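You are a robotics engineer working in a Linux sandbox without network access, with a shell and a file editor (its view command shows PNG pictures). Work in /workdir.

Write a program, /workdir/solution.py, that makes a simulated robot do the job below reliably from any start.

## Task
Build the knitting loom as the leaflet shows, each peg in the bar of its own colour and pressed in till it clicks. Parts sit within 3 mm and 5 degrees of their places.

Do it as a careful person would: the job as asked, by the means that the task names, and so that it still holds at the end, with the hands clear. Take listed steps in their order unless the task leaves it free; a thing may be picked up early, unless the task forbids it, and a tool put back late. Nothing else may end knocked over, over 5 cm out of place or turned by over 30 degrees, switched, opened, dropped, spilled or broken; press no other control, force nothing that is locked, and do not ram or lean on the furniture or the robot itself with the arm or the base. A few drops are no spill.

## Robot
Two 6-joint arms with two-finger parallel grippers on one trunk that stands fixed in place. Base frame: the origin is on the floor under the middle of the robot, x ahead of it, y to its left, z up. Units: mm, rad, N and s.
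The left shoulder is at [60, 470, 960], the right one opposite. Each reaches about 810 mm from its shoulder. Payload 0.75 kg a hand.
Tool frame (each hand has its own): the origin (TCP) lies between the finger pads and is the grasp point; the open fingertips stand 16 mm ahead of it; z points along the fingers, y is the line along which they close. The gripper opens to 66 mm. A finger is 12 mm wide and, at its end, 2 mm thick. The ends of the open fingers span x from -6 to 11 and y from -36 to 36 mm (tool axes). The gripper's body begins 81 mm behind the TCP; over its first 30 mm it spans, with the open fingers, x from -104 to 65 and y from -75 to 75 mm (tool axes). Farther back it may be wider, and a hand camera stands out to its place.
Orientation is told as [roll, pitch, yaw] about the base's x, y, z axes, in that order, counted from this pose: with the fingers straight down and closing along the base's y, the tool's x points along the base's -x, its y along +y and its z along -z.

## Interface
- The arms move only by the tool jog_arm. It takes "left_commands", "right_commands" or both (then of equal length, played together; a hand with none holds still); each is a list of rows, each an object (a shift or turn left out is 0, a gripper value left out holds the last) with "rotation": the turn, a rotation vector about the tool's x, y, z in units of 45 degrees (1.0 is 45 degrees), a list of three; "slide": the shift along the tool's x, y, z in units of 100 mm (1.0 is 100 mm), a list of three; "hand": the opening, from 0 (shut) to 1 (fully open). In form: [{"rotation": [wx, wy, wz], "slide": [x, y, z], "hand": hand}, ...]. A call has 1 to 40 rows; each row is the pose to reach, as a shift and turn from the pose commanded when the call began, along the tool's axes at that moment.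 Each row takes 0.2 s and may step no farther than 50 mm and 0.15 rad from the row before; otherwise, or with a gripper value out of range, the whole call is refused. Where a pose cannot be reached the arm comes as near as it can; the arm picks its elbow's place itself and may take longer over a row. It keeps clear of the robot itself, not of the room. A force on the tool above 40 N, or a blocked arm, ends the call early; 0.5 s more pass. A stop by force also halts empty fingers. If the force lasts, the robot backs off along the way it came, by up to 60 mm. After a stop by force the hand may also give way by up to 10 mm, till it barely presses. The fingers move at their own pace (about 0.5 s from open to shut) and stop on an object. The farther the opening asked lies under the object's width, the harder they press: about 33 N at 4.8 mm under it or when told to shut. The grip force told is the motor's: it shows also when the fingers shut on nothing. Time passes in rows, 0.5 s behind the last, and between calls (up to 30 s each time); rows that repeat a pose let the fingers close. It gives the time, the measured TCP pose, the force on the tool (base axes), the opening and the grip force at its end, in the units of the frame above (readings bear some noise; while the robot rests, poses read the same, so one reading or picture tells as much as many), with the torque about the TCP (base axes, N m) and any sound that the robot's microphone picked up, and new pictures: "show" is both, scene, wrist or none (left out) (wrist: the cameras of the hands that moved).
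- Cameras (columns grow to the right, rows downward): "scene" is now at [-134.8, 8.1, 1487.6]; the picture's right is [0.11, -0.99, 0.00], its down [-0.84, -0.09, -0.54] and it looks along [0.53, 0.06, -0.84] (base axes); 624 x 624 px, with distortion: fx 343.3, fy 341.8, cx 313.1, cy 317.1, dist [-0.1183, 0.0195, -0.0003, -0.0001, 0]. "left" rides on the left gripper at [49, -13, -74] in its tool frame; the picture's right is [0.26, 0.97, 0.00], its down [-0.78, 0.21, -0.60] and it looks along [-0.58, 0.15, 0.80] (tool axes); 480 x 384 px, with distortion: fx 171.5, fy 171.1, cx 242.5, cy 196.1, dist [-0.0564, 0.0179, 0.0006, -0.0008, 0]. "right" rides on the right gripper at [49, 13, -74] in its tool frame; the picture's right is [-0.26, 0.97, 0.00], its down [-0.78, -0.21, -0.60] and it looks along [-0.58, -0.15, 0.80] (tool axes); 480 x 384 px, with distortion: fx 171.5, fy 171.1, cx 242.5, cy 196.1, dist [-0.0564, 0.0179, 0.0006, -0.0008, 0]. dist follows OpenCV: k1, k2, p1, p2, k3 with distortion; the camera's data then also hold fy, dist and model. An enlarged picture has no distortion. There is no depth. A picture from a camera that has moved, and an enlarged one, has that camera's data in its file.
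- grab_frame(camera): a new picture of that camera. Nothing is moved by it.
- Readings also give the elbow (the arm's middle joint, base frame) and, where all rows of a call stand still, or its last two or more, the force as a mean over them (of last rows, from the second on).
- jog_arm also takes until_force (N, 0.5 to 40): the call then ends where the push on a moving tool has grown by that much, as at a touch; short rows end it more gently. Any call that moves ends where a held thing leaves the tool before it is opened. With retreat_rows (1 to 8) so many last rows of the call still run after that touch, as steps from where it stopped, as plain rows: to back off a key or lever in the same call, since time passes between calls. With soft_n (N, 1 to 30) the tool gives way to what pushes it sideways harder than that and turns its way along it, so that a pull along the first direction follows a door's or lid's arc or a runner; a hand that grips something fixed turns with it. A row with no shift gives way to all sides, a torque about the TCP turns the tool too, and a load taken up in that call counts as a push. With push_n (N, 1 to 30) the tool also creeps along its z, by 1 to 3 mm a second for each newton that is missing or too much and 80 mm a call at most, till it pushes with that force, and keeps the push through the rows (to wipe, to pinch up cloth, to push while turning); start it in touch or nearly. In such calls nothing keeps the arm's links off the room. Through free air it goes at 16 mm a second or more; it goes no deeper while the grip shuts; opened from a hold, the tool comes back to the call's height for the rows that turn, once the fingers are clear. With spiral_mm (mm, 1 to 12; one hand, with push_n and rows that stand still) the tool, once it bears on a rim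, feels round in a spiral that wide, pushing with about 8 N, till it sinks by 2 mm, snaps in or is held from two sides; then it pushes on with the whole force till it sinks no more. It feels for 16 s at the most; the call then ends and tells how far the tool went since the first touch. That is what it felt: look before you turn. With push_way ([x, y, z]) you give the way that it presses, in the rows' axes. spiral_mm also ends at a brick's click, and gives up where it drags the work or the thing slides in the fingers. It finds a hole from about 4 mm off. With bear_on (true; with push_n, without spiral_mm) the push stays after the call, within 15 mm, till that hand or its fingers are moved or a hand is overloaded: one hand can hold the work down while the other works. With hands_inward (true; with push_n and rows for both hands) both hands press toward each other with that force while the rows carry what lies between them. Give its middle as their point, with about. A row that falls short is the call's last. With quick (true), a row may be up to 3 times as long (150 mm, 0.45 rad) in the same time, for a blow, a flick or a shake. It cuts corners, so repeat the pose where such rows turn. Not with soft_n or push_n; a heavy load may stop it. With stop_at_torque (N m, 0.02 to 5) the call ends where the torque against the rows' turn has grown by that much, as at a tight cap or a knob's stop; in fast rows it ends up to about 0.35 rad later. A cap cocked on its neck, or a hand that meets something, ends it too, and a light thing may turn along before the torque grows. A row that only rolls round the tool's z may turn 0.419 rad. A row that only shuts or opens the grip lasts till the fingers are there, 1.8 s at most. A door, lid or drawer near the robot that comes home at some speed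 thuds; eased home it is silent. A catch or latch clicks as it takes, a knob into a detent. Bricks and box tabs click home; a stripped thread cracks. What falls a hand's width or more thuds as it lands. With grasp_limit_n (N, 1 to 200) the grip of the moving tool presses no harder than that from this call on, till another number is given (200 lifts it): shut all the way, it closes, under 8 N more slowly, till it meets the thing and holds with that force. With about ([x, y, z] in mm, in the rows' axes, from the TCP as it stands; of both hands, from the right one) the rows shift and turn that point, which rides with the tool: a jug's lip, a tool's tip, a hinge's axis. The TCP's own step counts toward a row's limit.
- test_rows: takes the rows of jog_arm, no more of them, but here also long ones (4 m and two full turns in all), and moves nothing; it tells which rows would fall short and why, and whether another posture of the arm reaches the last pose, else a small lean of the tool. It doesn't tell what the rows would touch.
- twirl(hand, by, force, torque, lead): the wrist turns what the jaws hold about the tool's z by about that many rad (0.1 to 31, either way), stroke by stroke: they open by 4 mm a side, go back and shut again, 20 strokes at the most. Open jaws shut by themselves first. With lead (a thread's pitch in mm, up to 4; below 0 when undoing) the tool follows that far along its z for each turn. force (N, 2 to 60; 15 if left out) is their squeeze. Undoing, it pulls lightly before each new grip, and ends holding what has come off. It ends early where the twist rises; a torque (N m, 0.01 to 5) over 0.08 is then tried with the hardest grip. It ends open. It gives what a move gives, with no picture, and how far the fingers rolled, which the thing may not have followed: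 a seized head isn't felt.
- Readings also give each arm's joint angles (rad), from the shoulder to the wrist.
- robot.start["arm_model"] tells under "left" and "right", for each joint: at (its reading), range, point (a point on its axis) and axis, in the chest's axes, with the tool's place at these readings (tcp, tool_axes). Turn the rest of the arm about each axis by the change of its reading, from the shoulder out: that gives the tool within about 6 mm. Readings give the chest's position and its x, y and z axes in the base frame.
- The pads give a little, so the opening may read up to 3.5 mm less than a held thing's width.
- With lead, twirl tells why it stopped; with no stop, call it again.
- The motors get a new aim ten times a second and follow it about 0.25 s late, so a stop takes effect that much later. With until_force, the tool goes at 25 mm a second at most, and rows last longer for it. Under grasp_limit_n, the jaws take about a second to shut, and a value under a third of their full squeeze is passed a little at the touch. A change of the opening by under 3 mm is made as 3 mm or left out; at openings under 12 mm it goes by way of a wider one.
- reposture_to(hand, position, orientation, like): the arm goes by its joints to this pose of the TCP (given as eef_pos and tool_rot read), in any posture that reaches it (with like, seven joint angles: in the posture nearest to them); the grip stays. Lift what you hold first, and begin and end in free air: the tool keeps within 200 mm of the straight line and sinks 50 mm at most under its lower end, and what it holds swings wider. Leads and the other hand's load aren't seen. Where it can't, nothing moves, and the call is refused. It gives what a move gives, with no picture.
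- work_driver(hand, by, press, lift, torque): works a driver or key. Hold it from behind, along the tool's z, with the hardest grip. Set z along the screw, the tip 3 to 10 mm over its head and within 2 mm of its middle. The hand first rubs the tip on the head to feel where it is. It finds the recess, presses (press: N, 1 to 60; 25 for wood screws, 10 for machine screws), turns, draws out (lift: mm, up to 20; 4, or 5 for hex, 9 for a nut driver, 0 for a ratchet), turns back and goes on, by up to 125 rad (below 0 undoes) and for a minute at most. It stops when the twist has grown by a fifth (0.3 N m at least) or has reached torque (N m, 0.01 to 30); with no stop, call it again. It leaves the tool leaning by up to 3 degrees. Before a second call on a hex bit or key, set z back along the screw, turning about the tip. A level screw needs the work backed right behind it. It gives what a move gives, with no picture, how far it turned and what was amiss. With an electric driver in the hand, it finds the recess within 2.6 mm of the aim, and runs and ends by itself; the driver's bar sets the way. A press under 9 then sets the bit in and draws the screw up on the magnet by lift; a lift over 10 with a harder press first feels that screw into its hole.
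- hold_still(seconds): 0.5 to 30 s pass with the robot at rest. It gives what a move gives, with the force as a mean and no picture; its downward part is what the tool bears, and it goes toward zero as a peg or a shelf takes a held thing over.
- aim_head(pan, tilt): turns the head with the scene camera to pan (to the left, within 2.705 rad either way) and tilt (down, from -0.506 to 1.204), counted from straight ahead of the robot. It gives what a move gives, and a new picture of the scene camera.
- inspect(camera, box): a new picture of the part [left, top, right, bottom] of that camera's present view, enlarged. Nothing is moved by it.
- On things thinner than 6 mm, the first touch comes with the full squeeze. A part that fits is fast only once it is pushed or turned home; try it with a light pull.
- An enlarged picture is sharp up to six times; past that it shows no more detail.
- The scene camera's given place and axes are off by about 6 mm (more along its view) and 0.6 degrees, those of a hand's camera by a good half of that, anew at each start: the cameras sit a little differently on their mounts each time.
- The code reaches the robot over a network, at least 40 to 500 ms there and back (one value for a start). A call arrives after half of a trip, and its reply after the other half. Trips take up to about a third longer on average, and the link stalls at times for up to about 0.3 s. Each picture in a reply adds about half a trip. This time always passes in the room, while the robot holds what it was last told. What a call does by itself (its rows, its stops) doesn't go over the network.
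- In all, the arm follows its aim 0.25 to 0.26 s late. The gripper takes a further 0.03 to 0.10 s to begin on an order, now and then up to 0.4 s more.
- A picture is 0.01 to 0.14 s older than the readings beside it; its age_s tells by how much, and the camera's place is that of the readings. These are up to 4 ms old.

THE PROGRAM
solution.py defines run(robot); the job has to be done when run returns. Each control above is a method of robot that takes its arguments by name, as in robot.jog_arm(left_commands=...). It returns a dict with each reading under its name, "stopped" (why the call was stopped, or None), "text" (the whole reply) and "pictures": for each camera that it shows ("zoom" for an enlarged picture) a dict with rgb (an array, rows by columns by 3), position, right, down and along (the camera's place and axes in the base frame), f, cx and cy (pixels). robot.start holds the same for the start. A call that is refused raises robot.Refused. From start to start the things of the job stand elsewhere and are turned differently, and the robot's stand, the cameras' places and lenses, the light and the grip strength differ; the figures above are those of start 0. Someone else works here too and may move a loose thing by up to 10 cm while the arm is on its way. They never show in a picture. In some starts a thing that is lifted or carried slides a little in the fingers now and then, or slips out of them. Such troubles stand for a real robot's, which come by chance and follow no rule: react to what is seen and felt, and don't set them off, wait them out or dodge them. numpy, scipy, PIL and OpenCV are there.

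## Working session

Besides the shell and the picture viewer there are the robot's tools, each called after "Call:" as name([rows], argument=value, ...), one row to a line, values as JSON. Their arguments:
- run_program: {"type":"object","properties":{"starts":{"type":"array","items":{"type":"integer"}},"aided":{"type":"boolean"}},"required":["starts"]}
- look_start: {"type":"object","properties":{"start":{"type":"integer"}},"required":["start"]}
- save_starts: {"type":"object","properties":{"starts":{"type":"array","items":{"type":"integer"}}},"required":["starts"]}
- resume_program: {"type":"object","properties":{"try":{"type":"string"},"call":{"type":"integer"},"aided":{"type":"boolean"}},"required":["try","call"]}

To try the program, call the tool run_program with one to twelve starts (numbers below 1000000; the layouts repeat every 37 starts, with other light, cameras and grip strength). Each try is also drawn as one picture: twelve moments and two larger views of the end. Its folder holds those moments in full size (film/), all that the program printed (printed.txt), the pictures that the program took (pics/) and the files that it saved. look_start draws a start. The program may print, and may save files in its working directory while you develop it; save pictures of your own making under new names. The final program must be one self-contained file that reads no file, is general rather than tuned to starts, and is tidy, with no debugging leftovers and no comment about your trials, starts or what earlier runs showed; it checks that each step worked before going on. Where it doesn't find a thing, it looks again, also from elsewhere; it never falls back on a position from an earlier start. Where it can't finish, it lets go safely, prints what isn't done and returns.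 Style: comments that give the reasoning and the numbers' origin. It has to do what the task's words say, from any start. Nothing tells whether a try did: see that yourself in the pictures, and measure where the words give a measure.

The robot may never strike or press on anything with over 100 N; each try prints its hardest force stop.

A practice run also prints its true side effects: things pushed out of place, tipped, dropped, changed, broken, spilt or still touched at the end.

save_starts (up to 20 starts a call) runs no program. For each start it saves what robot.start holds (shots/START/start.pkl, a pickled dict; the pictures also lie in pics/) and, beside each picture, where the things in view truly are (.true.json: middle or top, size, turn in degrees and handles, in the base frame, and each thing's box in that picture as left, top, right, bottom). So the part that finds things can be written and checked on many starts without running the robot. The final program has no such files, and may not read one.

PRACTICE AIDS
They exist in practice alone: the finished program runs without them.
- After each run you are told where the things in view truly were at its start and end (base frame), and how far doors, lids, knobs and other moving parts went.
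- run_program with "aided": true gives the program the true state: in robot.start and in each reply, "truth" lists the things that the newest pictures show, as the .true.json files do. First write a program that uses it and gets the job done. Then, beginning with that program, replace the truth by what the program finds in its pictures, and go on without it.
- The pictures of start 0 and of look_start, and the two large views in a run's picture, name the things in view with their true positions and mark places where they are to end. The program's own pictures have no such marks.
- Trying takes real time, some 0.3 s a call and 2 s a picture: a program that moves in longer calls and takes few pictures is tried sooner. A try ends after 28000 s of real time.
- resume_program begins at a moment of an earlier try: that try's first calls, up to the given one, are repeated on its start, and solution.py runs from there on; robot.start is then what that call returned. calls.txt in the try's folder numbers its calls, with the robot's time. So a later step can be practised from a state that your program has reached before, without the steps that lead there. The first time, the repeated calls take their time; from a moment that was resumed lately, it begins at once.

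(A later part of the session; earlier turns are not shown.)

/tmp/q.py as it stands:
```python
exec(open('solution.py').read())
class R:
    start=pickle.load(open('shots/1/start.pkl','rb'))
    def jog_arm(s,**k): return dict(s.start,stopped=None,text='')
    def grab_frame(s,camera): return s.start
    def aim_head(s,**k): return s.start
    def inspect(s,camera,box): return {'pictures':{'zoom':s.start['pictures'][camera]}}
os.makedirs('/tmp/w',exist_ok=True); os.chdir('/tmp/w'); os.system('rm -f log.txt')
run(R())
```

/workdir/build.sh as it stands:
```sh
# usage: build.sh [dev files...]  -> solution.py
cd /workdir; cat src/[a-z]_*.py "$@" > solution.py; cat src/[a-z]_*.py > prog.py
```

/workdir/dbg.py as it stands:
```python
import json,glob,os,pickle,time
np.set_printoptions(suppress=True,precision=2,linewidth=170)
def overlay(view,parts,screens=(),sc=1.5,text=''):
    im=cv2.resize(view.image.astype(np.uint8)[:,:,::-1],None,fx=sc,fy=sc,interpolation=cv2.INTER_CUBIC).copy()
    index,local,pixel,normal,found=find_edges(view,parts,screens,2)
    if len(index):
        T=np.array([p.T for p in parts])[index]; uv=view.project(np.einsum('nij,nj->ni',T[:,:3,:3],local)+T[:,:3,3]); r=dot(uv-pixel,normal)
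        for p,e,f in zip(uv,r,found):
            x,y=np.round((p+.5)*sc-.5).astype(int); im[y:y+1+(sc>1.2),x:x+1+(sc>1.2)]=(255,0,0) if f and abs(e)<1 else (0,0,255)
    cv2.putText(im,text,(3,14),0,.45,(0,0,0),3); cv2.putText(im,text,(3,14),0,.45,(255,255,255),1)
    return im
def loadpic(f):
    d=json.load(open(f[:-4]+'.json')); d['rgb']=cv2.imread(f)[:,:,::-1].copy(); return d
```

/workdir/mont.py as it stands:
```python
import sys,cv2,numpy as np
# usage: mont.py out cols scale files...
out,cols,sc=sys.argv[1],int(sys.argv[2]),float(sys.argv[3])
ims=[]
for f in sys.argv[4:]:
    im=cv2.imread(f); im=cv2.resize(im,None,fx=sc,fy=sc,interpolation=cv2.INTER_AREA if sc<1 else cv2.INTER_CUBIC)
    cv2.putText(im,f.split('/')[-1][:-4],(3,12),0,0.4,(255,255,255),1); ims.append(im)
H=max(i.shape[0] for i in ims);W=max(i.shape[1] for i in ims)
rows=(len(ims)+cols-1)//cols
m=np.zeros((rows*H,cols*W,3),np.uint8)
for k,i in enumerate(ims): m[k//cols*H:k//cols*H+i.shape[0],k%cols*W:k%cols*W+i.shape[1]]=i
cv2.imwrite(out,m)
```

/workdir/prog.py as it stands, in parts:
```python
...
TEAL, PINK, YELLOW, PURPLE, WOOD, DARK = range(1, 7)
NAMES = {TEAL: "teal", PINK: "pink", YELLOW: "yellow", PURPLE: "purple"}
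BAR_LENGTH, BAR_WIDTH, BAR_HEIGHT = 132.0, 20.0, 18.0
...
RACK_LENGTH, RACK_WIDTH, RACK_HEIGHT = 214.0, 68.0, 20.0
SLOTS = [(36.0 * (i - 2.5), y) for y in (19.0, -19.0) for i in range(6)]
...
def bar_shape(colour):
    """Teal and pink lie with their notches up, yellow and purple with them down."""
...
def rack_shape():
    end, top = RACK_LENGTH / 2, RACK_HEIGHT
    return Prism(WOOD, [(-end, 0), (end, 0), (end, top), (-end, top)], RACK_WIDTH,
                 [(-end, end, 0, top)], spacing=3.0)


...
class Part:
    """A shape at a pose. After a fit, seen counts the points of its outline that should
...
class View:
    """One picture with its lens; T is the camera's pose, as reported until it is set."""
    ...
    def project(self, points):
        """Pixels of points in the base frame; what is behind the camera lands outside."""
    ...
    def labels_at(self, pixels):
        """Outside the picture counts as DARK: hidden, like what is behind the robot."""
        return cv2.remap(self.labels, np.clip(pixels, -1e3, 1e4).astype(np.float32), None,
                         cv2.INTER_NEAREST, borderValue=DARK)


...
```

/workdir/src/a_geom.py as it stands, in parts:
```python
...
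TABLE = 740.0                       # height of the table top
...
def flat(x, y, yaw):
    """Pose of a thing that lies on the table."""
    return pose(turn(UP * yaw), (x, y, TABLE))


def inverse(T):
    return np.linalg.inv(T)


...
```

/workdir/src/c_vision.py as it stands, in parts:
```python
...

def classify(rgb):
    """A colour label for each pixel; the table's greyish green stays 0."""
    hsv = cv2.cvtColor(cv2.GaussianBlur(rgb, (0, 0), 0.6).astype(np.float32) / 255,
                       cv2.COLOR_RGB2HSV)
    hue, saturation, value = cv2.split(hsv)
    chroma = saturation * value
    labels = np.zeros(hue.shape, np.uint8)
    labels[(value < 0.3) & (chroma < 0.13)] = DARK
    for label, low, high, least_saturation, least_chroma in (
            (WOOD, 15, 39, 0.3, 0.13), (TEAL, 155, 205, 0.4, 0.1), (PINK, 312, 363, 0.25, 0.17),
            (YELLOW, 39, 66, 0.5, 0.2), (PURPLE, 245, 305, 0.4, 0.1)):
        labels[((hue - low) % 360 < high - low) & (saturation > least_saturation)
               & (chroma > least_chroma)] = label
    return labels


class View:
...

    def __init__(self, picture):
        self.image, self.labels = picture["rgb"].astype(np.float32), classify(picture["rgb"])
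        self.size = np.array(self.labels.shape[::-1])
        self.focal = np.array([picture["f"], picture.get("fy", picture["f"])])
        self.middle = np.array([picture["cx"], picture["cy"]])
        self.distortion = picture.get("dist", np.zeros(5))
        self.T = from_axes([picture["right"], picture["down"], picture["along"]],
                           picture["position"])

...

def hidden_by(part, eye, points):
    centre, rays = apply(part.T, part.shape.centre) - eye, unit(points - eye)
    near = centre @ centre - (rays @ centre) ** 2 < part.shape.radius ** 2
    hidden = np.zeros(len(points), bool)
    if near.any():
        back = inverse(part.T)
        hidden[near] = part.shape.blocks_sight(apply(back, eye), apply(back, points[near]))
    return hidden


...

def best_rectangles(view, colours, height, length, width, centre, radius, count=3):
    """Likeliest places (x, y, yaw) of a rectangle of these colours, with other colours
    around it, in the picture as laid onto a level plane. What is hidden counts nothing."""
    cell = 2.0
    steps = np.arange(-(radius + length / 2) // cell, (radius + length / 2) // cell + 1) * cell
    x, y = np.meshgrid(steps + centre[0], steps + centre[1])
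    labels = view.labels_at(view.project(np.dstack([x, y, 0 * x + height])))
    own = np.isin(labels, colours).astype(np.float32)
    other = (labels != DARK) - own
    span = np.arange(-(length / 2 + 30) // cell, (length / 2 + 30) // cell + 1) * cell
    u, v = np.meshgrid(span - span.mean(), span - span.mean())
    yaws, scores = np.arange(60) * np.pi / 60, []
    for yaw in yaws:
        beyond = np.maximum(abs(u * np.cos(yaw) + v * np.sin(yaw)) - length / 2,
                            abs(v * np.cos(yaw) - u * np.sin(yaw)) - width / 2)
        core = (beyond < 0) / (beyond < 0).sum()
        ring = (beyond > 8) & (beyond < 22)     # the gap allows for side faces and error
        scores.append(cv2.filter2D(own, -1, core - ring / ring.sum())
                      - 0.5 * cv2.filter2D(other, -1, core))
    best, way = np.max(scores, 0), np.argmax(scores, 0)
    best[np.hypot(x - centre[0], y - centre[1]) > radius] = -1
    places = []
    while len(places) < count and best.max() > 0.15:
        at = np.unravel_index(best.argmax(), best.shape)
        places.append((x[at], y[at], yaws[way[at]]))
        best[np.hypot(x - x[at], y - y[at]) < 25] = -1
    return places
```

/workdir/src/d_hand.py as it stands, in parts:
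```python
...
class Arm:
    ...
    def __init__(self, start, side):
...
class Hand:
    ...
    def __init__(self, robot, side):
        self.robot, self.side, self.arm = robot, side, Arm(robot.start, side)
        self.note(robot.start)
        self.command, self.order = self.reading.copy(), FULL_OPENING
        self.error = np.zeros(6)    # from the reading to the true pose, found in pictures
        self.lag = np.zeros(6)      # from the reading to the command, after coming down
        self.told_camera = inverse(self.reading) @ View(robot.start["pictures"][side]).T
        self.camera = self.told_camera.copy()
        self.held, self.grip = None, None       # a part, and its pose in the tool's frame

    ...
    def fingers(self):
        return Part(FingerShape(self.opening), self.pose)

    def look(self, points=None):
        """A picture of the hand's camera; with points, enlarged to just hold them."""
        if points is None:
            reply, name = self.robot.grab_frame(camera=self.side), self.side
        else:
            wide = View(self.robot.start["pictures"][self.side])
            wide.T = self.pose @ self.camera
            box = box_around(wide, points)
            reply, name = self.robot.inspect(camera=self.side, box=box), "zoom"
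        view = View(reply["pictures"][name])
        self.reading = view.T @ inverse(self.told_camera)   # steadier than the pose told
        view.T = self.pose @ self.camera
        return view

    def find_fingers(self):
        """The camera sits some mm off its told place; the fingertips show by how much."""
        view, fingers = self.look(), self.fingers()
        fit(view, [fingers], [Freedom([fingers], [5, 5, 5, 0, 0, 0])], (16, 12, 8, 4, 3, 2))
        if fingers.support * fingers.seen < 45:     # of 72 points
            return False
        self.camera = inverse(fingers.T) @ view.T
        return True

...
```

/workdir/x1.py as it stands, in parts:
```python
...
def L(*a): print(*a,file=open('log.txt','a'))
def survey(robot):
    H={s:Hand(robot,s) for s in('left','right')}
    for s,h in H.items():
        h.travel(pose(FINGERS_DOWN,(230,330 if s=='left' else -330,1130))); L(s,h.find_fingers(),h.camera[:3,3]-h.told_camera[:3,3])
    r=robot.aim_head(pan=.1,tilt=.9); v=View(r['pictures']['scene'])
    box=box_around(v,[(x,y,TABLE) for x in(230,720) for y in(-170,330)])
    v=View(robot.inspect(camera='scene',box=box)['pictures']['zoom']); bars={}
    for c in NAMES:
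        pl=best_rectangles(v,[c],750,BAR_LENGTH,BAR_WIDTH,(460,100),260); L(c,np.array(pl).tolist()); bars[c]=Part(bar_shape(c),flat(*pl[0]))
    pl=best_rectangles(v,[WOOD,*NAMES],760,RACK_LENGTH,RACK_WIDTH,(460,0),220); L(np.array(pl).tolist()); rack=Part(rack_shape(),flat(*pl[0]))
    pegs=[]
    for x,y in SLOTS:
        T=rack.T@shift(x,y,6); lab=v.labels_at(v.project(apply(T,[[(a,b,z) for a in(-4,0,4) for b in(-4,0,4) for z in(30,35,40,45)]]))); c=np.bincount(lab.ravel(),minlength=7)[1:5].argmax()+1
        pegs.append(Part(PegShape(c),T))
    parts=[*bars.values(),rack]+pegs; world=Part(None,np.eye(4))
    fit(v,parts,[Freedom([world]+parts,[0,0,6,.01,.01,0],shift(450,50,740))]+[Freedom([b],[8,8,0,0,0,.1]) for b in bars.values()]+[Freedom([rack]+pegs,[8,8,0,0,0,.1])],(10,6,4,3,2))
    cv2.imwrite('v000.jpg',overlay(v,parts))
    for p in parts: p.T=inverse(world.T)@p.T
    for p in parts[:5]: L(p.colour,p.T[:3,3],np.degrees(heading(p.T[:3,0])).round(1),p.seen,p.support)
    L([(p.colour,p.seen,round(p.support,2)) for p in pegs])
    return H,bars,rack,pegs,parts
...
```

Call:
run_program(starts=[0], aided=true)

```text
start 0: the program crashed; ended at 8 s after 6 calls; force stops 0; side effects: none; picture: runs/013_start0/film.png
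truly, at the start (base frame, mm): loom bar middle [474.0, 150.0, 749.0], turned -15.0 degrees; loom bar middle [476.0, 72.0, 749.0], turned -2.0 degrees; loom bar middle [304.0, 123.0, 749.0], turned 87.0 degrees; loom bar middle [624.0, 114.0, 749.0], turned 85.0 degrees; loom peg middle [442.0, -87.0, 770.0], turned 92.0 degrees; loom peg middle [550.0, -83.0, 770.0], turned 92.0 degrees; loom peg middle [405.0, -50.0, 770.0], turned 92.0 degrees; loom peg middle [513.0, -47.0, 770.0], turned 92.0 degrees; loom peg middle [477.0, -48.0, 770.0], turned 92.0 degrees; loom peg middle [585.0, -44.0, 770.0], turned 92.0 degrees; loom peg middle [514.0, -85.0, 770.0], turned 92.0 degrees; loom peg middle [586.0, -82.0, 770.0], turned 92.0 degrees; loom peg middle [441.0, -49.0, 770.0], turned 92.0 degrees; loom peg middle [478.0, -86.0, 770.0], turned 92.0 degrees; loom peg middle [549.0, -46.0, 770.0], turned 92.0 degrees; loom peg middle [406.0, -88.0, 770.0], turned 92.0 degrees
truly, at the end (base frame, mm): loom bar middle [474.0, 150.0, 749.0], turned -15.0 degrees; loom bar middle [476.0, 72.0, 749.0], turned -2.0 degrees; loom bar middle [304.0, 123.0, 749.0], turned 87.0 degrees; loom bar middle [624.0, 114.0, 749.0], turned 85.0 degrees; loom peg middle [442.0, -87.0, 770.0], turned 92.0 degrees; loom peg middle [550.0, -83.0, 770.0], turned 92.0 degrees; loom peg middle [405.0, -50.0, 770.0], turned 92.0 degrees; loom peg middle [513.0, -47.0, 770.0], turned 92.0 degrees; loom peg middle [477.0, -48.0, 770.0], turned 92.0 degrees; loom peg middle [585.0, -44.0, 770.0], turned 92.0 degrees; loom peg middle [514.0, -85.0, 770.0], turned 92.0 degrees; loom peg middle [586.0, -82.0, 770.0], turned 92.0 degrees; loom peg middle [441.0, -49.0, 770.0], turned 92.0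 degrees; loom peg middle [478.0, -86.0, 770.0], turned 92.0 degrees; loom peg middle [549.0, -46.0, 770.0], turned 92.0 degrees; loom peg middle [406.0, -88.0, 770.0], turned 92.0 degrees
Traceback (most recent call last):
  File "solution.py", line 671, in run
    peg=min((p for p in pegs if p.colour==PINK),key=lambda p:p.T[0,3]); tilt=.55
ValueError: min() iterable argument is empty
```

```bash
cd /workdir && ls runs/013_start0; cat runs/013_start0/log.txt | cut -c1-300
```

```text
calls.txt
film
film.png
log.txt
pics
printed.txt
solution.py
v000.jpg
left True [ 2.32  0.26 -2.09]
right True [-1.65  3.64  5.07]
1 [[486.0, 162.0, 2.879793265790644], [512.0, 156.0, 2.9321531433504737], [462.0, 170.0, 2.9321531433504737]]
2 [[490.0, 82.0, 0.0], [464.0, 84.0, 0.0], [516.0, 82.0, 0.0]]
3 [[312.0, 132.0, 1.5184364492350668], [314.0, 158.0, 1.5707963267948963], [312.0, 106.0, 1.5707963267948963]]
4 [[642.0, 130.0, 1.4660765716752369], [638.0, 104.0, 1.4660765716752369], [644.0, 156.0, 1.4660765716752369]]
[[558.0, -178.0, 0.0], [584.0, -178.0, 0.0], [532.0, -178.0, 0.0]]
1 [478.94 160.5  740.  ] 165.5 310 1.0
2 [481.33  82.18 740.  ] -1.3 315 0.9555555555555556
3 [308.18 131.74 740.  ] 87.8 318 0.8270440251572327
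4 [629.69 125.82 740.  ] 85.8 289 0.9307958477508651
5 [ 561.26 -179.83  740.  ] 0.5 124 0.5887096774193549
[(np.int64(1), 103, np.float64(0.0)), (np.int64(1), 96, np.float64(0.0)), (np.int64(1), 94, np.float64(0.0)), (np.int64(1), 91, np.float64(0.0)), (np.int64(1), 91, np.float64(0.0)), (np.int64(1), 116, np.float64(0.0)), (np.int64(1), 51, np.float64(0.0)), (np.int64(1), 47, np.float64(0.0)), (np.int64
```

View /workdir/runs/013_start0/v000.jpg

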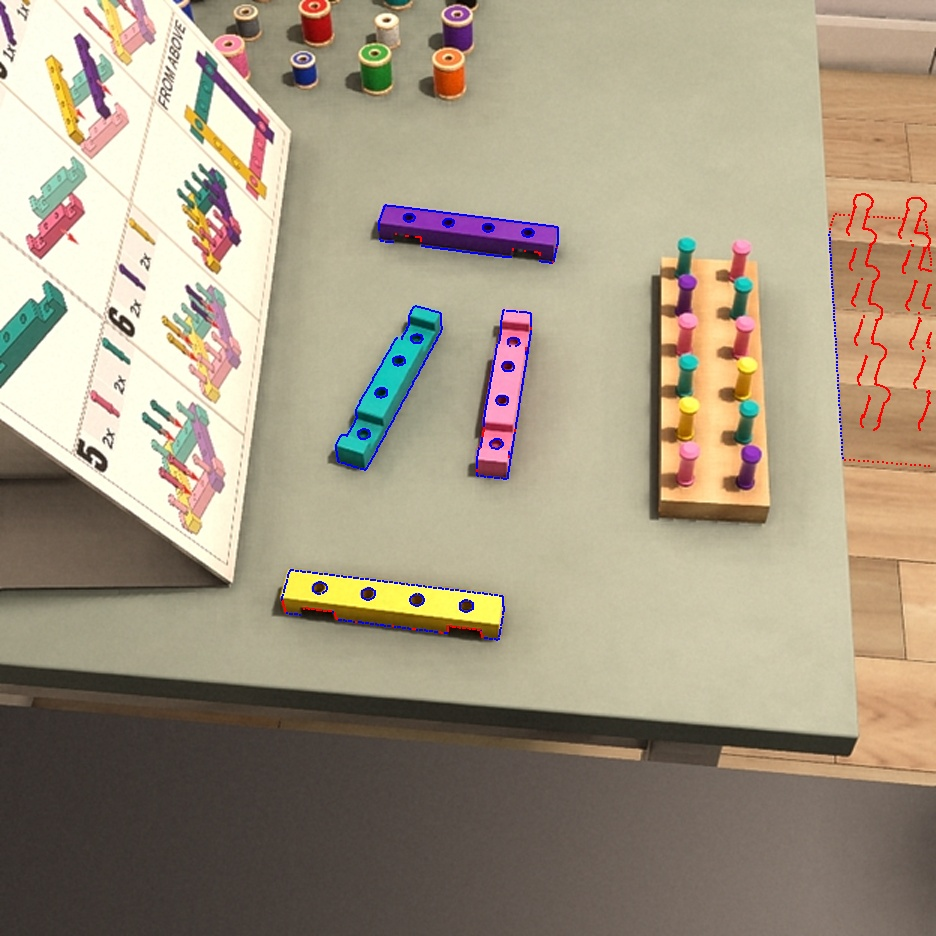

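```bash
cd /workdir && cat > /tmp/q2.py <<'E'
exec(open('prog.py').read()); exec(open('dbg.py').read())
PAL=np.array([(120,120,120),(200,200,0),(180,100,255),(0,255,255),(200,0,130),(30,90,160),(0,0,0)],np.uint8)
ims=[]
for st in range(20):
    S=pickle.load(open(f'shots/{st}/start.pkl','rb')); v=View(S['pictures']['scene'])
    th=[t['centre'] for t in json.load(open(f'shots/{st}/pics/000_scene.true.json'))['things'] if t['name']=='loom peg']
    c=v.project(np.mean(th,0)[None])[0].astype(int); sl=np.s_[c[1]-45:c[1]+45,c[0]-35:c[0]+35]
    ims.append(np.vstack([v.image[sl].astype(np.uint8)[:,:,::-1],PAL[v.labels[sl]]]))
cv2.imwrite('m.png',cv2.resize(np.vstack([np.hstack(ims[:10]),np.hstack(ims[10:])]),None,fx=2,fy=2,interpolation=cv2.INTER_NEAREST))
v=View(loadpic(glob.glob('runs/013_start0/pics/*zoom.png')[0]))
hsv=cv2.cvtColor(v.image/255,cv2.COLOR_RGB2HSV); print(hsv[200:330:20,474],hsv[400,500],hsv[250,590])
E
python /tmp/q2.py
```

```text
[[35.14  0.44  1.  ]
 [36.79  0.42  1.  ]
 [36.43  0.44  1.  ]
 [36.33  0.43  1.  ]
 [38.49  0.42  1.  ]
 [39.61  0.4   1.  ]
 [37.86  0.4   1.  ]] [52.73  0.16  0.82] [32.09  0.4   0.84]
```

View /workdir/m.png

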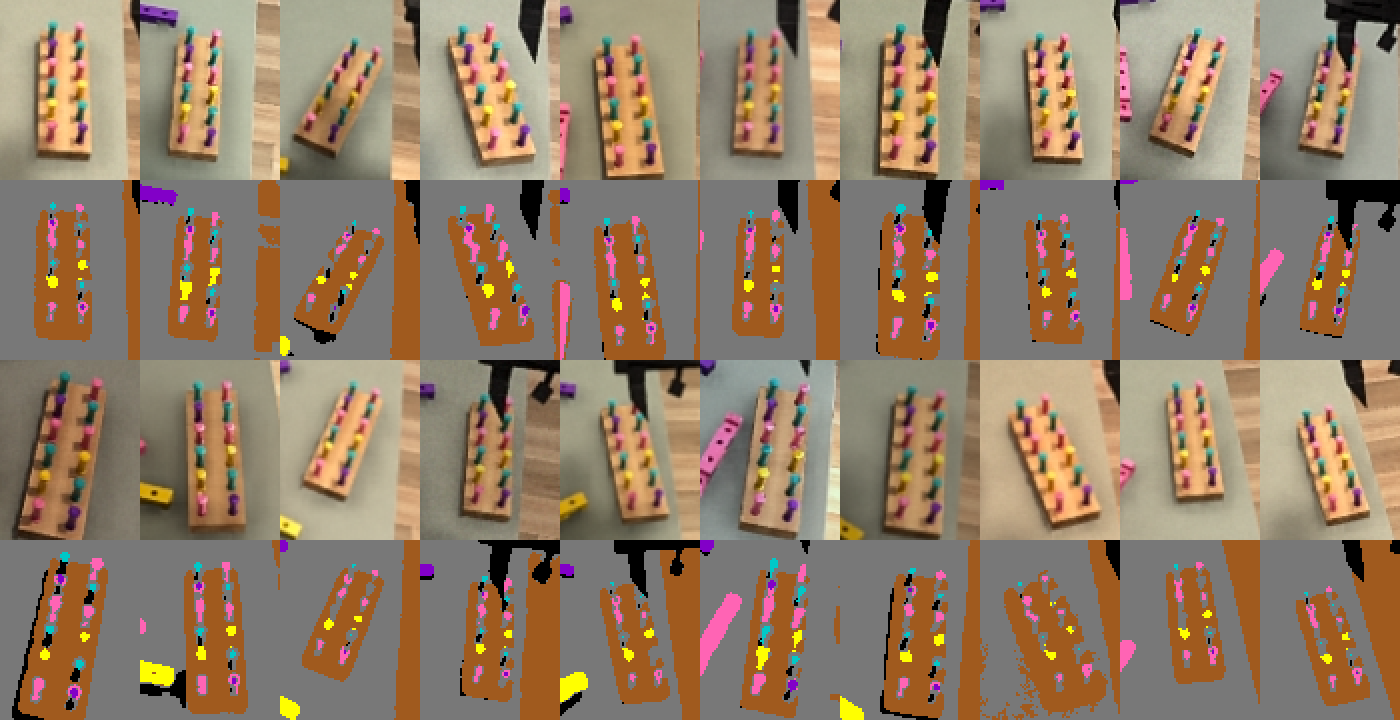

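```bash
cd /workdir && cat > /tmp/q3.py <<'E'
exec(open('prog.py').read()); exec(open('dbg.py').read())
G=np.array([(x,y,740) for x in range(290,680,15) for y in range(-90,240,15)])
A={}
for st in range(20):
    S=pickle.load(open(f'shots/{st}/start.pkl','rb')); out=[]
    th=json.load(open(f'shots/{st}/pics/000_scene.true.json'))['things']
    for cam in('scene','left','right'):
        v=View(S['pictures'][cam]); px=v.project(G); k=v.labels_at(px[None])[0]!=DARK; px=px[k].round().astype(int)
        m=np.median(v.image[px[:,1],px[:,0]],0); out.append(m.astype(int)); A.setdefault('t',[]).append(m/m[1])
        im=np.clip(v.image*np.array([160,160,140])/m,0,255).astype(np.float32); hsv=cv2.cvtColor(cv2.GaussianBlur(im,(0,0),.6)/255,cv2.COLOR_RGB2HSV)
        for c in range(1,7):
            k=cv2.erode((v.labels==c).astype(np.uint8),np.ones((3,3)))>0
            roi=np.zeros(k.shape,np.uint8); cv2.fillConvexPoly(roi,v.project(np.array([(270,-120,740),(680,-120,740),(680,230,740),(270,230,740)])).astype(np.int32),1)
            if c<6: k&=roi>0
            if k.sum()>20: A.setdefault(c,[]).append(hsv[k][::max(1,k.sum()//200)])
        A.setdefault(0,[]).append(hsv[px[:,1],px[:,0]][v.labels[px[:,1],px[:,0]]==0])
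    print(st,*out)
print(np.mean(A['t'],0),np.std(A['t'],0))
for c in range(7):
    a=np.vstack(A[c]); a[:,0]=np.where((c==2)&(a[:,0]<100),a[:,0]+360,a[:,0]); a=np.c_[a,a[:,1]*a[:,2]]; print(c,np.percentile(a,[1,10,50,90,99],axis=0).T.round(2).tolist())
E
python /tmp/q3.py
```

```text
0 [177 169 140] [171 171 151] [174 175 148]
1 [158 159 136] [158 162 144] [155 144 114]
2 [153 152 132] [153 157 141] [158 149 122]
3 [168 165 146] [145 141 122] [145 142 119]
4 [161 150 119] [167 153 120] [-9223372036854775808 -9223372036854775808 -9223372036854775808]
5 [137 134 119] [116 115 103] [156 157 134]
6 [152 148 123] [149 147 126] [127 126 104]
7 [163 157 136] [136 134 119] [135 138 122]
8 [170 166 147] [162 160 143] [155 156 138]
9 [143 143 131] [131 130 118] [160 168 151]
10 [114 107  91] [125 117  96] [-9223372036854775808 -9223372036854775808 -9223372036854775808]
11 [124 121  99] [128 119  97] [138 128 100]
12 [171 162 136] [167 158 131] [-9223372036854775808 -9223372036854775808 -9223372036854775808]
13 [127 122 107] [168 164 144] [163 162 137]
14 [147 141 119] [171 165 135] [150 145 115]
15 [135 143 139] [149 143 129] [163 159 138]
16 [124 123 107] [159 158 138] [197 196 171]
17 [185 162 129] [169 164 139] [194 180 149]
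18 [172 165 140] [161 152 129] [-9223372036854775808 -9223372036854775808 -9223372036854775808]
19 [184 174 146] [199 193 169] [218 212 182]
[nan nan nan] [nan nan nan]
0 [[11.98, 54.16, 66.13, 80.1, 305.17], [0.05, 0.09, 0.12, 0.15, 0.43], [0.34, 0.48, 0.63, 0.71, 0.79], [0.03, 0.05, 0.07, 0.09, 0.26]]
1 [[174.25, 176.19, 178.03, 181.12, 183.07], [0.63, 0.71, 0.82, 0.92, 0.98], [0.28, 0.42, 0.62, 0.73, 0.78], [0.26, 0.35, 0.49, 0.61, 0.68]]
2 [[320.17, 330.0, 337.73, 343.44, 353.67], [0.29, 0.38, 0.47, 0.61, 0.75], [0.44, 0.65, 0.88, 1.0, 1.0], [0.23, 0.3, 0.41, 0.48, 0.54]]
3 [[42.91, 46.13, 51.73, 57.98, 62.85], [0.55, 0.65, 0.81, 0.95, 1.0], [0.38, 0.63, 0.91, 1.0, 1.0], [0.35, 0.49, 0.69, 0.87, 0.97]]
4 [[272.51, 275.04, 277.11, 278.64, 280.07], [0.6, 0.64, 0.7, 0.8, 0.87], [0.25, 0.36, 0.59, 0.7, 0.76], [0.2, 0.27, 0.4, 0.48, 0.54]]
5 [[25.11, 27.9, 30.95, 34.53, 43.75], [0.24, 0.4, 0.47, 0.57, 0.86], [0.31, 0.5, 0.84, 0.96, 1.0], [0.15, 0.24, 0.38, 0.45, 0.5]]
6 [[nan, nan, nan, nan, nan], [nan, nan, nan, nan, nan], [nan, nan, nan, nan, nan], [nan, nan, nan, nan, nan]]
numpy/_core/fromnumeric.py:3860: RuntimeWarning: Mean of empty slice.
  return _methods._mean(a, axis=axis, dtype=dtype,
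numpy/_core/_methods.py:136: RuntimeWarning: invalid value encountered in divide
  ret = um.true_divide(
/tmp/q3.py:9: RuntimeWarning: invalid value encountered in cast
  m=np.median(v.image[px[:,1],px[:,0]],0); out.append(m.astype(int)); A.setdefault('t',[]).append(m/m[1])
```

```bash
cd /workdir && python - <<'E'
import pickle
for st in range(20):
    S=pickle.load(open(f'shots/{st}/start.pkl','rb'))
    if st in(1,2,4,10,12,18): print(st,S['left_eef_pos'],S['left_tool_rot'],S['right_eef_pos'],S['right_tool_rot'],S['chest position'],S['chest axes'][0],S['pictures']['right']['along'],S['pictures']['right']['f'])
print(S['arm_model']['right']['range'], list(S))
E
python mont.py m.png 4 0.7 shots/4/pics/000_right.png shots/10/pics/000_right.png shots/12/pics/000_right.png shots/18/pics/000_right.png
```

```text
1 [330.6, 126.7, 1000.5] [0.011, 0.009, -0.002] [318.5, -155.2, 1051.2] [-0.007, 0.007, 0.004] [-0.1, -0.1, 959.9] [1.0, 0.0, 0.0] [ 0.5724 -0.1558 -0.805 ] 171.5
2 [314.3, 164.0, 1054.0] [0.008, 0.007, 0.0] [382.3, -169.1, 985.5] [-0.009, 0.009, 0.002] [-0.1, 0.1, 960.1] [1.0, 0.0, 0.0] [ 0.5702 -0.1591 -0.8059] 171.5
4 [339.0, 244.5, 1031.7] [0.007, 0.007, 0.0] [381.5, -638.2, 1006.6] [0.018, 0.033, 0.0] [-0.1, -0.1, 959.9] [1.0, 0.0004, 0.0] [ 0.5505 -0.1378 -0.8234] 171.5
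10 [375.6, 182.7, 987.7] [0.007, 0.011, 0.0] [426.5, -753.4, 947.8] [0.011, 0.012, -0.002] [0.1, 0.1, 960.0] [1.0, 0.0004, 0.0] [ 0.5661 -0.1455 -0.8114] 171.5
12 [372.5, 189.3, 1011.6] [0.005, 0.008, -0.002] [417.3, -763.6, 964.9] [0.012, 0.017, -0.002] [-0.2, -0.1, 960.1] [1.0, 0.0, 0.0] [ 0.5623 -0.1433 -0.8144] 171.5
18 [318.9, 154.3, 1068.7] [0.01, 0.009, 0.0] [340.7, -701.2, 1032.1] [0.024, 0.029, 0.0] [-0.0, 0.1, 960.1] [1.0, 0.0, 0.0] [ 0.553  -0.1352 -0.8222] 171.5
[[-3.05433, 3.05433], [-1.81514, 1.22173], [0.0, 0.0], [0.03491, 3.10669], [-3.05433, 3.05433], [-1.8326, 2.19911], [-3.05433, 3.05433]] ['stopped', 'text', 'clock', 'left_eef_pos', 'left_tool_rot', 'left_contact_force', 'left_ft_torque', 'left_width', 'left_grip_force', 'left_joint angles', 'left_elbow', 'right_eef_pos', 'right_tool_rot', 'right_contact_force', 'right_ft_torque', 'right_width', 'right_grip_force', 'right_joint angles', 'right_elbow', 'chest position', 'chest axes', 'head pan, tilt', 'pictures', 'arm_model']
```

View /workdir/m.png

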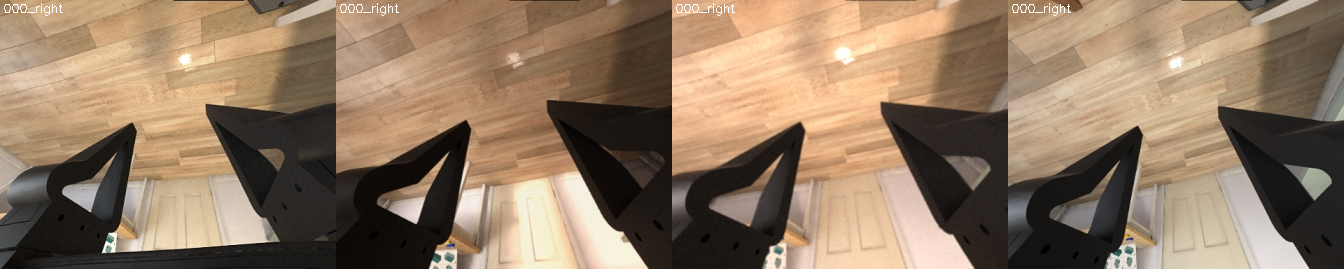

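```bash
cd /workdir && python - <<'E'
s=open('src/c_vision.py').read()
s=s.replace('''def classify(rgb):
    """A colour label for each pixel; the table's greyish green stays 0."""
    hsv = cv2.cvtColor(cv2.GaussianBlur(rgb, (0, 0), 0.6).astype(np.float32) / 255,
                       cv2.COLOR_RGB2HSV)
''','''def classify(image):
    """A colour label for each pixel; the table's greyish green stays 0."""
    hsv = cv2.cvtColor(cv2.GaussianBlur(image, (0, 0), 0.6) / 255, cv2.COLOR_RGB2HSV)
''')
s=s.replace("(WOOD, 15, 39, 0.3, 0.13), (TEAL, 155, 205, 0.4, 0.1), (PINK, 312, 363, 0.25, 0.17),\n            (YELLOW, 39, 66, 0.5, 0.2), (PURPLE, 245, 305, 0.4, 0.1)):",
"(WOOD, 15, 48, 0.25, 0.12), (TEAL, 155, 205, 0.35, 0.1), (PINK, 308, 363, 0.2, 0.15),\n            (YELLOW, 41, 68, 0.5, 0.2), (PURPLE, 245, 305, 0.35, 0.1)):")
s=s.replace('''    def __init__(self, picture):
        self.image, self.labels = picture["rgb"].astype(np.float32), classify(picture["rgb"])
''','''    def __init__(self, picture, gain=1.0):
        self.image = (picture["rgb"] * gain).astype(np.float32)
        self.labels = classify(self.image)
''')
s=s.replace('''def hidden_by(''','''def white_balance(view):
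    """Gains that give the table one standard colour, whatever the light and the camera."""
    pixels = view.project(np.array([[(x, y, TABLE) for x in range(290, 680, 15)
                                     for y in range(-90, 220, 15)]]))
    column, row = pixels[view.labels_at(pixels) != DARK].round().astype(int).T
    if len(row) < 50:
        return np.ones(3)
    return np.array([160, 160, 140]) / np.median(view.image[row, column], 0)


def hidden_by(''')
i=s.index('def best_rectangles')
s=s[:i]+'''def rectangle(length, width):
    return lambda u, v: np.maximum(abs(u) - length / 2, abs(v) - width / 2)


def discs(centres, radius):
    return lambda u, v: np.min([np.hypot(u - x, v - y) for x, y in centres], 0) - radius


def search(view, layers, size, centre, radius, yaw=0.0):
    """Likeliest poses, within a quarter turn of yaw, of a thing on the table.

    Each layer is (colours, height, distance from a figure, gap): laid onto the plane at that
    height, the picture should show the colours in the figure and others from gap beyond
    it, which allows for side faces and camera error. What is hidden counts nothing."""
    cell = 2.0

    def grid(half):
        steps = np.arange(-(half // cell), half // cell + 1) * cell
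        return np.meshgrid(steps, steps)

    (x, y), (u, v) = grid(radius + size / 2), grid(size / 2 + 25)
    yaws = yaw + np.arange(-30, 30) * np.pi / 60
    scores = np.zeros((len(yaws),) + x.shape, np.float32)
    for colours, height, figure, gap in layers:
        labels = view.labels_at(view.project(np.dstack([x + centre[0], y + centre[1], 0 * x + height])))
        own = np.isin(labels, colours).astype(np.float32)
        other = (labels != DARK) - own
        for score, a in zip(scores, yaws):
            beyond = figure(u * np.cos(a) + v * np.sin(a), v * np.cos(a) - u * np.sin(a))
            core, ring = beyond < 0, (beyond > gap) & (beyond < gap + 12)
            core, ring = core / core.sum(), ring / ring.sum()
            score += (cv2.filter2D(own, -1, core - ring, borderType=cv2.BORDER_CONSTANT)
                      - 0.5 * cv2.filter2D(other, -1, core, borderType=cv2.BORDER_CONSTANT))
    best, way = scores.max(0), scores.argmax(0)
    best[np.hypot(x, y) > radius] = 0
    poses = []
    while len(poses) < 3 and best.max() > 0.15:
        at = np.unravel_index(best.argmax(), best.shape)
        poses.append(flat(x[at] + centre[0], y[at] + centre[1], yaws[way[at]]))
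        best[np.hypot(x - x[at], y - y[at]) < 30] = 0
    return poses


'''
open('src/c_vision.py','w').write(s)
s=open('src/d_hand.py').read()
s=s.replace('view = View(reply["pictures"][name])','view = View(reply["pictures"][name], self.gain)')
s=s.replace("""        self.camera = self.told_camera.copy()
""","""        self.camera, self.gain = self.told_camera.copy(), np.ones(3)
""")
s=s.replace("""        self.camera = inverse(fingers.T) @ view.T
""","""        self.camera, self.gain = inverse(fingers.T) @ view.T, self.gain * white_balance(view)
""")
open('src/d_hand.py','w').write(s)
s=open('x1.py').read()
s=s.replace("v=View(robot.inspect(camera='scene',box=box)['pictures']['zoom'])","v=View(robot.inspect(camera='scene',box=box)['pictures']['zoom'],white_balance(v))")
s=s.replace("pl=best_rectangles(v,[c],750,BAR_LENGTH,BAR_WIDTH,(460,100),260); L(c,np.array(pl).tolist()); bars[c]=Part(bar_shape(c),flat(*pl[0]))","pl=search(v,[([c],750,rectangle(BAR_LENGTH,BAR_WIDTH),8)],BAR_LENGTH,(460,100),260); bars[c]=Part(bar_shape(c),pl[0])")
s=s.replace("pl=best_rectangles(v,[WOOD,*NAMES],760,RACK_LENGTH,RACK_WIDTH,(460,0),220); L(np.array(pl).tolist()); rack=Part(rack_shape(),flat(*pl[0]))","pl=search(v,[([WOOD,*NAMES],760,rectangle(RACK_LENGTH,RACK_WIDTH),8),(list(NAMES),788,discs(SLOTS,6),4)],RACK_LENGTH,(460,0),220); rack=Part(rack_shape(),pl[0])")
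s=s.replace("L([(p.colour,p.seen,round(p.support,2)) for p in pegs])","L(*['%d:%d:%.2f'%(p.colour,p.seen,p.support) for p in pegs])")
open('x1.py','w').write(s)
s=open('dbg.py').read()
s=s.replace("view.image.astype(np.uint8)","np.clip(view.image,0,255).astype(np.uint8)")
open('dbg.py','w').write(s)
E
sh build.sh dbg.py x1.py; python /tmp/q.py 2>&1 | tail -5; head -9 /tmp/w/log.txt
```

```text
left True [ 0.31 -2.97 -2.84]
right True [-2.45  0.6   0.29]
1 [422.25 189.79 740.  ] 26.8 316 0.9968354430379747
2 [472.51  76.03 740.  ] 9.0 315 0.9936507936507937
3 [308.32 107.88 740.  ] -78.1 322 0.9099378881987578
4 [579.44  62.53 740.  ] 86.1 326 0.8742331288343558
5 [428.11 -48.97 740.  ] 2.2 191 0.8481675392670157
2:117:0.68 3:115:0.92 1:117:0.61 2:110:0.72 2:125:0.77 1:121:0.81 2:115:0.81 1:118:0.47 3:118:0.74 2:120:0.72 1:123:0.64 2:122:0.91
1 high err [ 6.33 16.65  2.14 -1.01  0.2  -0.32] t0.24 308:1.00 162:0.96 318:0.85 0:0.00 152:0.87 
```

Call:
run_program(starts=[0], aided=true)

```text
start 0: the program ran to its end; ended at 101 s after 90 calls; force stops 0; side effects: loom peg is still touched; picture: runs/014_start0/film.png
truly, at the start (base frame, mm): loom bar middle [474.0, 150.0, 749.0], turned -15.0 degrees; loom bar middle [476.0, 72.0, 749.0], turned -2.0 degrees; loom bar middle [304.0, 123.0, 749.0], turned 87.0 degrees; loom bar middle [624.0, 114.0, 749.0], turned 85.0 degrees; loom peg middle [442.0, -87.0, 770.0], turned 92.0 degrees; loom peg middle [550.0, -83.0, 770.0], turned 92.0 degrees; loom peg middle [405.0, -50.0, 770.0], turned 92.0 degrees; loom peg middle [513.0, -47.0, 770.0], turned 92.0 degrees; loom peg middle [477.0, -48.0, 770.0], turned 92.0 degrees; loom peg middle [585.0, -44.0, 770.0], turned 92.0 degrees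; loom peg middle [514.0, -85.0, 770.0], turned 92.0 degrees; loom peg middle [586.0, -82.0, 770.0], turned 92.0 degrees; loom peg middle [441.0, -49.0, 770.0], turned 92.0 degrees; loom peg middle [478.0, -86.0, 770.0], turned 92.0 degrees; loom peg middle [549.0, -46.0, 770.0], turned 92.0 degrees; loom peg middle [406.0, -88.0, 770.0], turned 92.0 degrees
truly, at the end (base frame, mm): loom bar middle [474.0, 150.0, 749.0], turned -15.0 degrees; loom bar middle [475.0, 73.0, 749.0], turned -1.0 degrees; loom bar middle [304.0, 123.0, 749.0], turned 87.0 degrees; loom bar middle [624.0, 114.0, 749.0], turned 85.0 degrees; loom peg middle [440.0, -91.0, 770.0], turned 93.0 degrees; loom peg middle [467.0, 78.0, 782.0], turned 94.0 degrees; loom peg middle [474.0, -51.0, 770.0], turned 93.0 degrees; loom peg middle [438.0, -53.0, 770.0], turned 93.0 degrees; loom peg middle [476.0, -89.0, 770.0], turned 94.0 degrees; loom peg middle [404.0, -93.0, 770.0], turned 93.0 degrees; peg holder middle [492.0, -70.0, 750.0], turned 3.0 degrees; loom leaflet middle [510.0, 342.0, 873.0], turned 6.0 degrees; large cotton reel middle [797.0, 150.0, 757.0], turned 90.0 degrees; large cotton reel middle [797.0, 210.0, 757.0], turned 90.0 degrees; small cotton reel middle [797.0, 270.0, 752.0], turned 90.0 degrees; large cotton reel middle [855.0, 150.0, 757.0], turned 90.0 degrees
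```

```bash
cd /workdir && sed -n '9,200p' runs/014_start0/log.txt | grep -v '^[0-9]* down\|^[0-9]* lift' | tr -s ' ' | cut -c1-420
```

```text
1 high err [ 4.38 8.82 0.26 0.14 -0.17 0.89] t0.23 237:0.95 298:0.99 261:0.98 212:0.83 123:0.81 
2 above err [ 4.58 9.04 -0.12 0.13 -0.14 0.95] t0.18 113:0.90 192:0.95 212:0.93 211:0.81 104:0.92 
3 above zoom err [ 4.69 9.05 -0.09 0.05 -0.06 0.9 ] t0.10 110:0.97 182:0.98 0:0.00 53:0.94 102:0.97 
 miss [-1.17 -3.18 -7.42 -0.53 0.29 0.1 ] lag [-0.84 -3.02 -7.78 -0.61 0.42 0.11] F [1.3 2.5 4.2]
4 above zoom err [ 4.66 9.2 -0.16 -0. -0.04 0.9 ] t0.13 78:0.83 158:0.93 0:0.00 67:0.90 101:0.97 
 miss [ 0.08 0.05 0.01 0.19 -0.14 -0.14] lag [-0.81 -2.82 -7.84 -0.47 0.3 -0.04] F [1. 2.3 2.7]
5 above zoom err [ 4.64 9.31 0.09 0.02 -0.05 0.89] t0.12 84:0.85 164:0.96 0:0.00 58:0.91 101:0.96 
 miss [-0.29 0.44 -0.5 0.12 -0.11 -0.14] lag [-1.14 -2.3 -8.08 -0.52 0.31 -0.04] F [-0.4 0.2 2.3]
6 at err [ 4.73 9.29 -0.33 -0.01 -0.07 0.9 ] t0.10 2:0.50 107:0.93 0:0.00 56:0.95 15:0.80 
 miss [-0.31 0.39 0.52 0.2 -0.14 -0.17]
clock: 30.2
left_eef_pos: [230.3, 330.0, 1128.4]
left_tool_rot: [-0.003, -0.002, 0.007]
left_contact_force: [0.9, -0.1, 0.5]
left_mean force: [1.21, -1.29, 0.23]
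left_ft_torque: [-0.04, -0.04, 0.02]
left_width: 66.0
left_grip_force: 0.2
left_joint angles: [0.684, -0.433, 0.0, 1.766, 0.003, 1.806, 0.691]
left_elbow: [3.8, 516.0, 1256.9]
right_eef_pos: [407.6, -49.1, 788.5]
right_tool_rot: [0.0, -0.548, 0.873]
right_contact_force: [-0.5, 0.3, 5.3]
right_mean force: [0.1, 0.65, 4.04]
right_ft_torque: [-0.21, 0.15, -0.01]
right_width: 8.6
right_grip_force: 33.4
right_joint angles: [0.883, 0.634, 0.0, 1.702, -0.023, 0.26, 0.03]
right_elbow: [202.9, -296.0, 1166.9]
right joints allow a turn about the tool's z of: [2.967, -3.142]
chest position: [-0.2, 0.1, 960.0]
chest axes: [[1.0, 0.0, 0.0001], [0.0, 1.0, 0.0], [-0.0001, 0.0, 1.0]]
head pan, tilt: [0.099, 0.899]
7 shut err [ 4.41 9.22 -0.28 0.01 -0.03 0.88] t0.09 25:0.96 80:0.97 0:0.00 0:0.00 11:0.91 
 miss [-0.05 0.65 1.01 0.07 -0.06 -0.18]
grip [[-0.53 0. -0.85]
 [23.37 0.37 34.97]]
 peg [ 0.01 0.02 1. 409.45 -42.53 746.11] grip [-0.53 0.01 -0.85 23.11 0.1 35.12] [ 4.2 4.9 -2.7] 8.6 None
 peg [ 0.02 0.04 1. 406.48 -47.16 748.64] grip [-0.53 0.01 -0.85 23.14 0.15 35.18] [ 5.4 5. -6. ] 8.6 None
 peg [ 0.02 0.04 1. 406.58 -45.59 759.07] grip [-0.52 0. -0.85 23.09 0.2 35.44] [ 3.6 4. -6. ] 8.6 None
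 peg [ -0.01 0.02 1. 407.13 -44.96 769.74] grip [-0.48 0.01 -0.87 22.03 -0.09 36.74] [ 0.9 1.2 -5.1] 8.6 None
12 high err [ 4.54 10.38 1.12 -0.32 0.02 0.85] t0.17 237:0.96 296:0.70 0:0.00 144:0.92 18:0.61 held 101:0.93
13 hole err [ 4.42 9.93 0.48 -0.24 0.07 0.87] t0.14 154:0.98 223:0.65 0:0.00 57:0.89 10:0.90 held 38:0.82
14 hole zoom err [ 4.49 9.91 0.18 -0.18 0.06 0.84] t0.07 111:0.91 211:0.69 0:0.00 51:0.94 0:0.00 held 37:0.81
 miss [ 1. 1.75 3.7 0.2 -0.64 -0.11] lag [-0.34 -1.03 -5.03 -0.16 0.23 -0.16] F [-3.1 -3.5 2.6]
15 hole zoom err [ 4.41 10.59 0.04 -0.12 -0.03 0.7 ] t0.08 123:0.92 217:0.12 0:0.00 56:0.88 0:0.00 held 54:0.80
 miss [-0.4 -1.18 0.38 0.23 -0.04 0.33] lag [-0.99 -1.11 -4.54 -0.33 0.17 0.07] F [2.8 3. 2. ]
16 hole zoom err [ 4.72 9.84 0.41 -0.15 0.07 0.91] t0.07 106:0.95 221:0.63 0:0.00 62:0.90 0:0.00 held 43:0.72
 miss [ 2.34 0.04 3.5 0.74 -0.41 0.18] lag [ 1.8 -1.95 -0.44 -0.18 -0.01 0.1 ] F [ 6.8 11.9 4.6]
17 hole zoom err [ 4.71 10.13 0.15 -0.04 0.05 0.8 ] t0.07 140:0.93 221:0.02 0:0.00 46:0.83 0:0.00 held 58:0.83
 miss [-1.72 0.63 -3.19 1.01 -0.5 0.32] lag [ 0.05 -0.81 -3.73 -0.09 0.06 0.14] F [0.4 1.5 2.2]
18 hole zoom err [ 4.52 10.7 -0.06 -0.04 -0.06 0.69] t0.07 119:0.92 217:0.10 0:0.00 55:0.84 0:0.00 held 54:0.81
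 miss [ 1.08 -1.1 1.41 1.25 -0.81 0.41] lag [ 0.92 -0.92 -2.41 -0.16 0.08 0.14] F [3.5 6.1 2.4]
19 hole zoom err [ 4.43 10.76 -0.13 0.01 -0.1 0.67] t0.07 118:0.92 219:0.08 0:0.00 51:0.90 0:0.00 held 49:0.84
 miss [-0.33 -0.04 0.59 1.44 -0.76 0.41] lag [ 0.45 -0.66 -1.84 -0.05 0.03 0.14] F [-0.9 -0.1 1.7]
20 hole zoom err [ 4.49 10.58 -0.11 0.1 -0.08 0.72] t0.07 119:0.93 221:0.09 0:0.00 48:0.83 0:0.00 held 54:0.78
 miss [-0.29 -0.2 0.39 1.18 -0.73 0.36] lag [ 0.3 -1.01 -1.49 -0.08 0.05 0.14] F [3.8 5.9 1.3]
 tip [-0.2 -0.62 3.55] [0.02 0.02 1. ] grip [-0.51 0.01 -0.86 23.04 0.14 35.13] [3.8 5.3 2.6] 8.6 None []
 tip [-0.18 -1.12 2.98] [0.02 0.03 1. ] grip [-0.51 0.01 -0.86 23.2 0.12 34.98] [-0.2 0.4 2.2] 8.6 None []
 tip [-0.04 -1.27 2.51] [0.02 0.03 1. ] grip [-0.51 0.01 -0.86 23.28 0.16 34.92] [0.7 0.9 2.5] 8.6 None []
 tip [ 0.26 -1.1 2.08] [0.02 0.03 1. ] grip [-0.51 0.01 -0.86 23.22 0.11 34.93] [-1.4 0.8 2.1] 8.6 None []
 tip [ 0.42 -1.25 0.73] [0.02 0.02 1. ] grip [-0.51 0.01 -0.86 23.23 0.1 35.03] [-2.1 -2.9 1.3] 8.6 None []
 tip [ 0.93 -0.82 0.66] [0.02 0.02 1. ] grip [-0.51 0.01 -0.86 23.21 0.12 35. ] [-2.5 -2.3 3.6] 8.6 None []
 tip [ 1.37 -0.61 0.57] [0.01 0.02 1. ] grip [-0.51 0.01 -0.86 23.28 0.06 35.03] [-1.9 -3.2 4.8] 8.6 None []
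 tip [1.96 0.36 0.65] [0.01 0.02 1. ] grip [-0.51 0.01 -0.86 23.2 0.11 35.04] [1.7 1.8 4.9] 8.6 None []
 tip [2.05 0.67 0.65] [0.01 0.02 1. ] grip [-0.52 0.01 -0.86 23.29 0.13 34.97] [-3. -2.5 8.6] 8.6 None []
 tip [2.61 1.76 0.47] [0.01 0.01 1. ] grip [-0.51 0.01 -0.86 23.14 0.08 35.16] [-1.9 -3.8 6.9] 8.6 None []
 tip [3.16 2.01 0.53] [0.01 0.01 1. ] grip [-0.51 0.01 -0.86 23.16 0.06 35.21] [-1.1 -1. 8.1] 8.6 None []
 tip [4.12 1.81 1.28] [0.01 0.01 1. ] grip [-0.51 0.01 -0.86 23.18 0.14 35.13] [-0.4 -1. 8.8] 8.6 None []
 tip [4.74 1.99 1.68] [0.02 0.02 1. ] grip [-0.52 0.01 -0.86 23.26 0.12 35.08] [ -8.3 -10.3 10. ] 8.6 None []
 tip [5.12 2.37 1.62] [0.02 0.02 1. ] grip [-0.52 0. -0.86 23.28 0.15 35.1 ] [ -8.2 -12.4 11.1] 8.6 None []
 tip [5.44 2.87 1.44] [0.02 0.02 1. ] grip [-0.52 0.01 -0.85 23.36 0.06 35.04] [-4.3 -4.5 11.7] 8.6 None []
 tip [5.74 3.36 1.09] [0.01 0.02 1. ] grip [-0.52 0.01 -0.85 23.34 0.06 35.06] [-4.7 -6.6 11.4] 8.6 None []
 tip [6.34 3.8 0.62] [0.01 0.01 1. ] grip [-0.52 0.01 -0.85 23.2 -0. 35.29] [-2.7 -3. 12.4] 8.6 None []
 tip [6.41 3.85 0.51] [0.01 0.01 1. ] grip [-0.52 0.01 -0.85 23.29 0.05 35.11] [ -8.7 -11.6 13.7] 8.6 None []
 tip [6.5 3.93 0.38] [0.01 0. 1. ] grip [-0.52 0.01 -0.85 23.34 0.04 35.09] [-4. -5.2 12.2] 8.6 None []
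 tip [6.62 4.2 0.21] [ 0. -0. 1.] grip [-0.52 0.01 -0.85 23.27 0.03 35.31] [-10.8 -13. 14.9] 8.6 None []
 tip [6.8 4.36 0.08] [-0. -0. 1.] grip [-0.52 0.01 -0.85 23.22 -0. 35.41] [-8.5 -9.7 15.3] 8.6 None []
 tip [6.8 4.33 0.13] [-0. -0.01 1. ] grip [-0.52 0.01 -0.85 23.27 0. 35.22] [-5. -6.6 15. ] 8.6 None []
```

```bash
cd /workdir/runs/014_start0 && python ../../mont.py ../../m.png 3 0.66 v006.jpg v007.jpg v011.jpg v013.jpg v020.jpg v025.jpg; ls pics | grep zoom | sed -n 9,13p
```

```text
021_zoom.json
021_zoom.png
023_zoom.json
023_zoom.png
025_zoom.json
```

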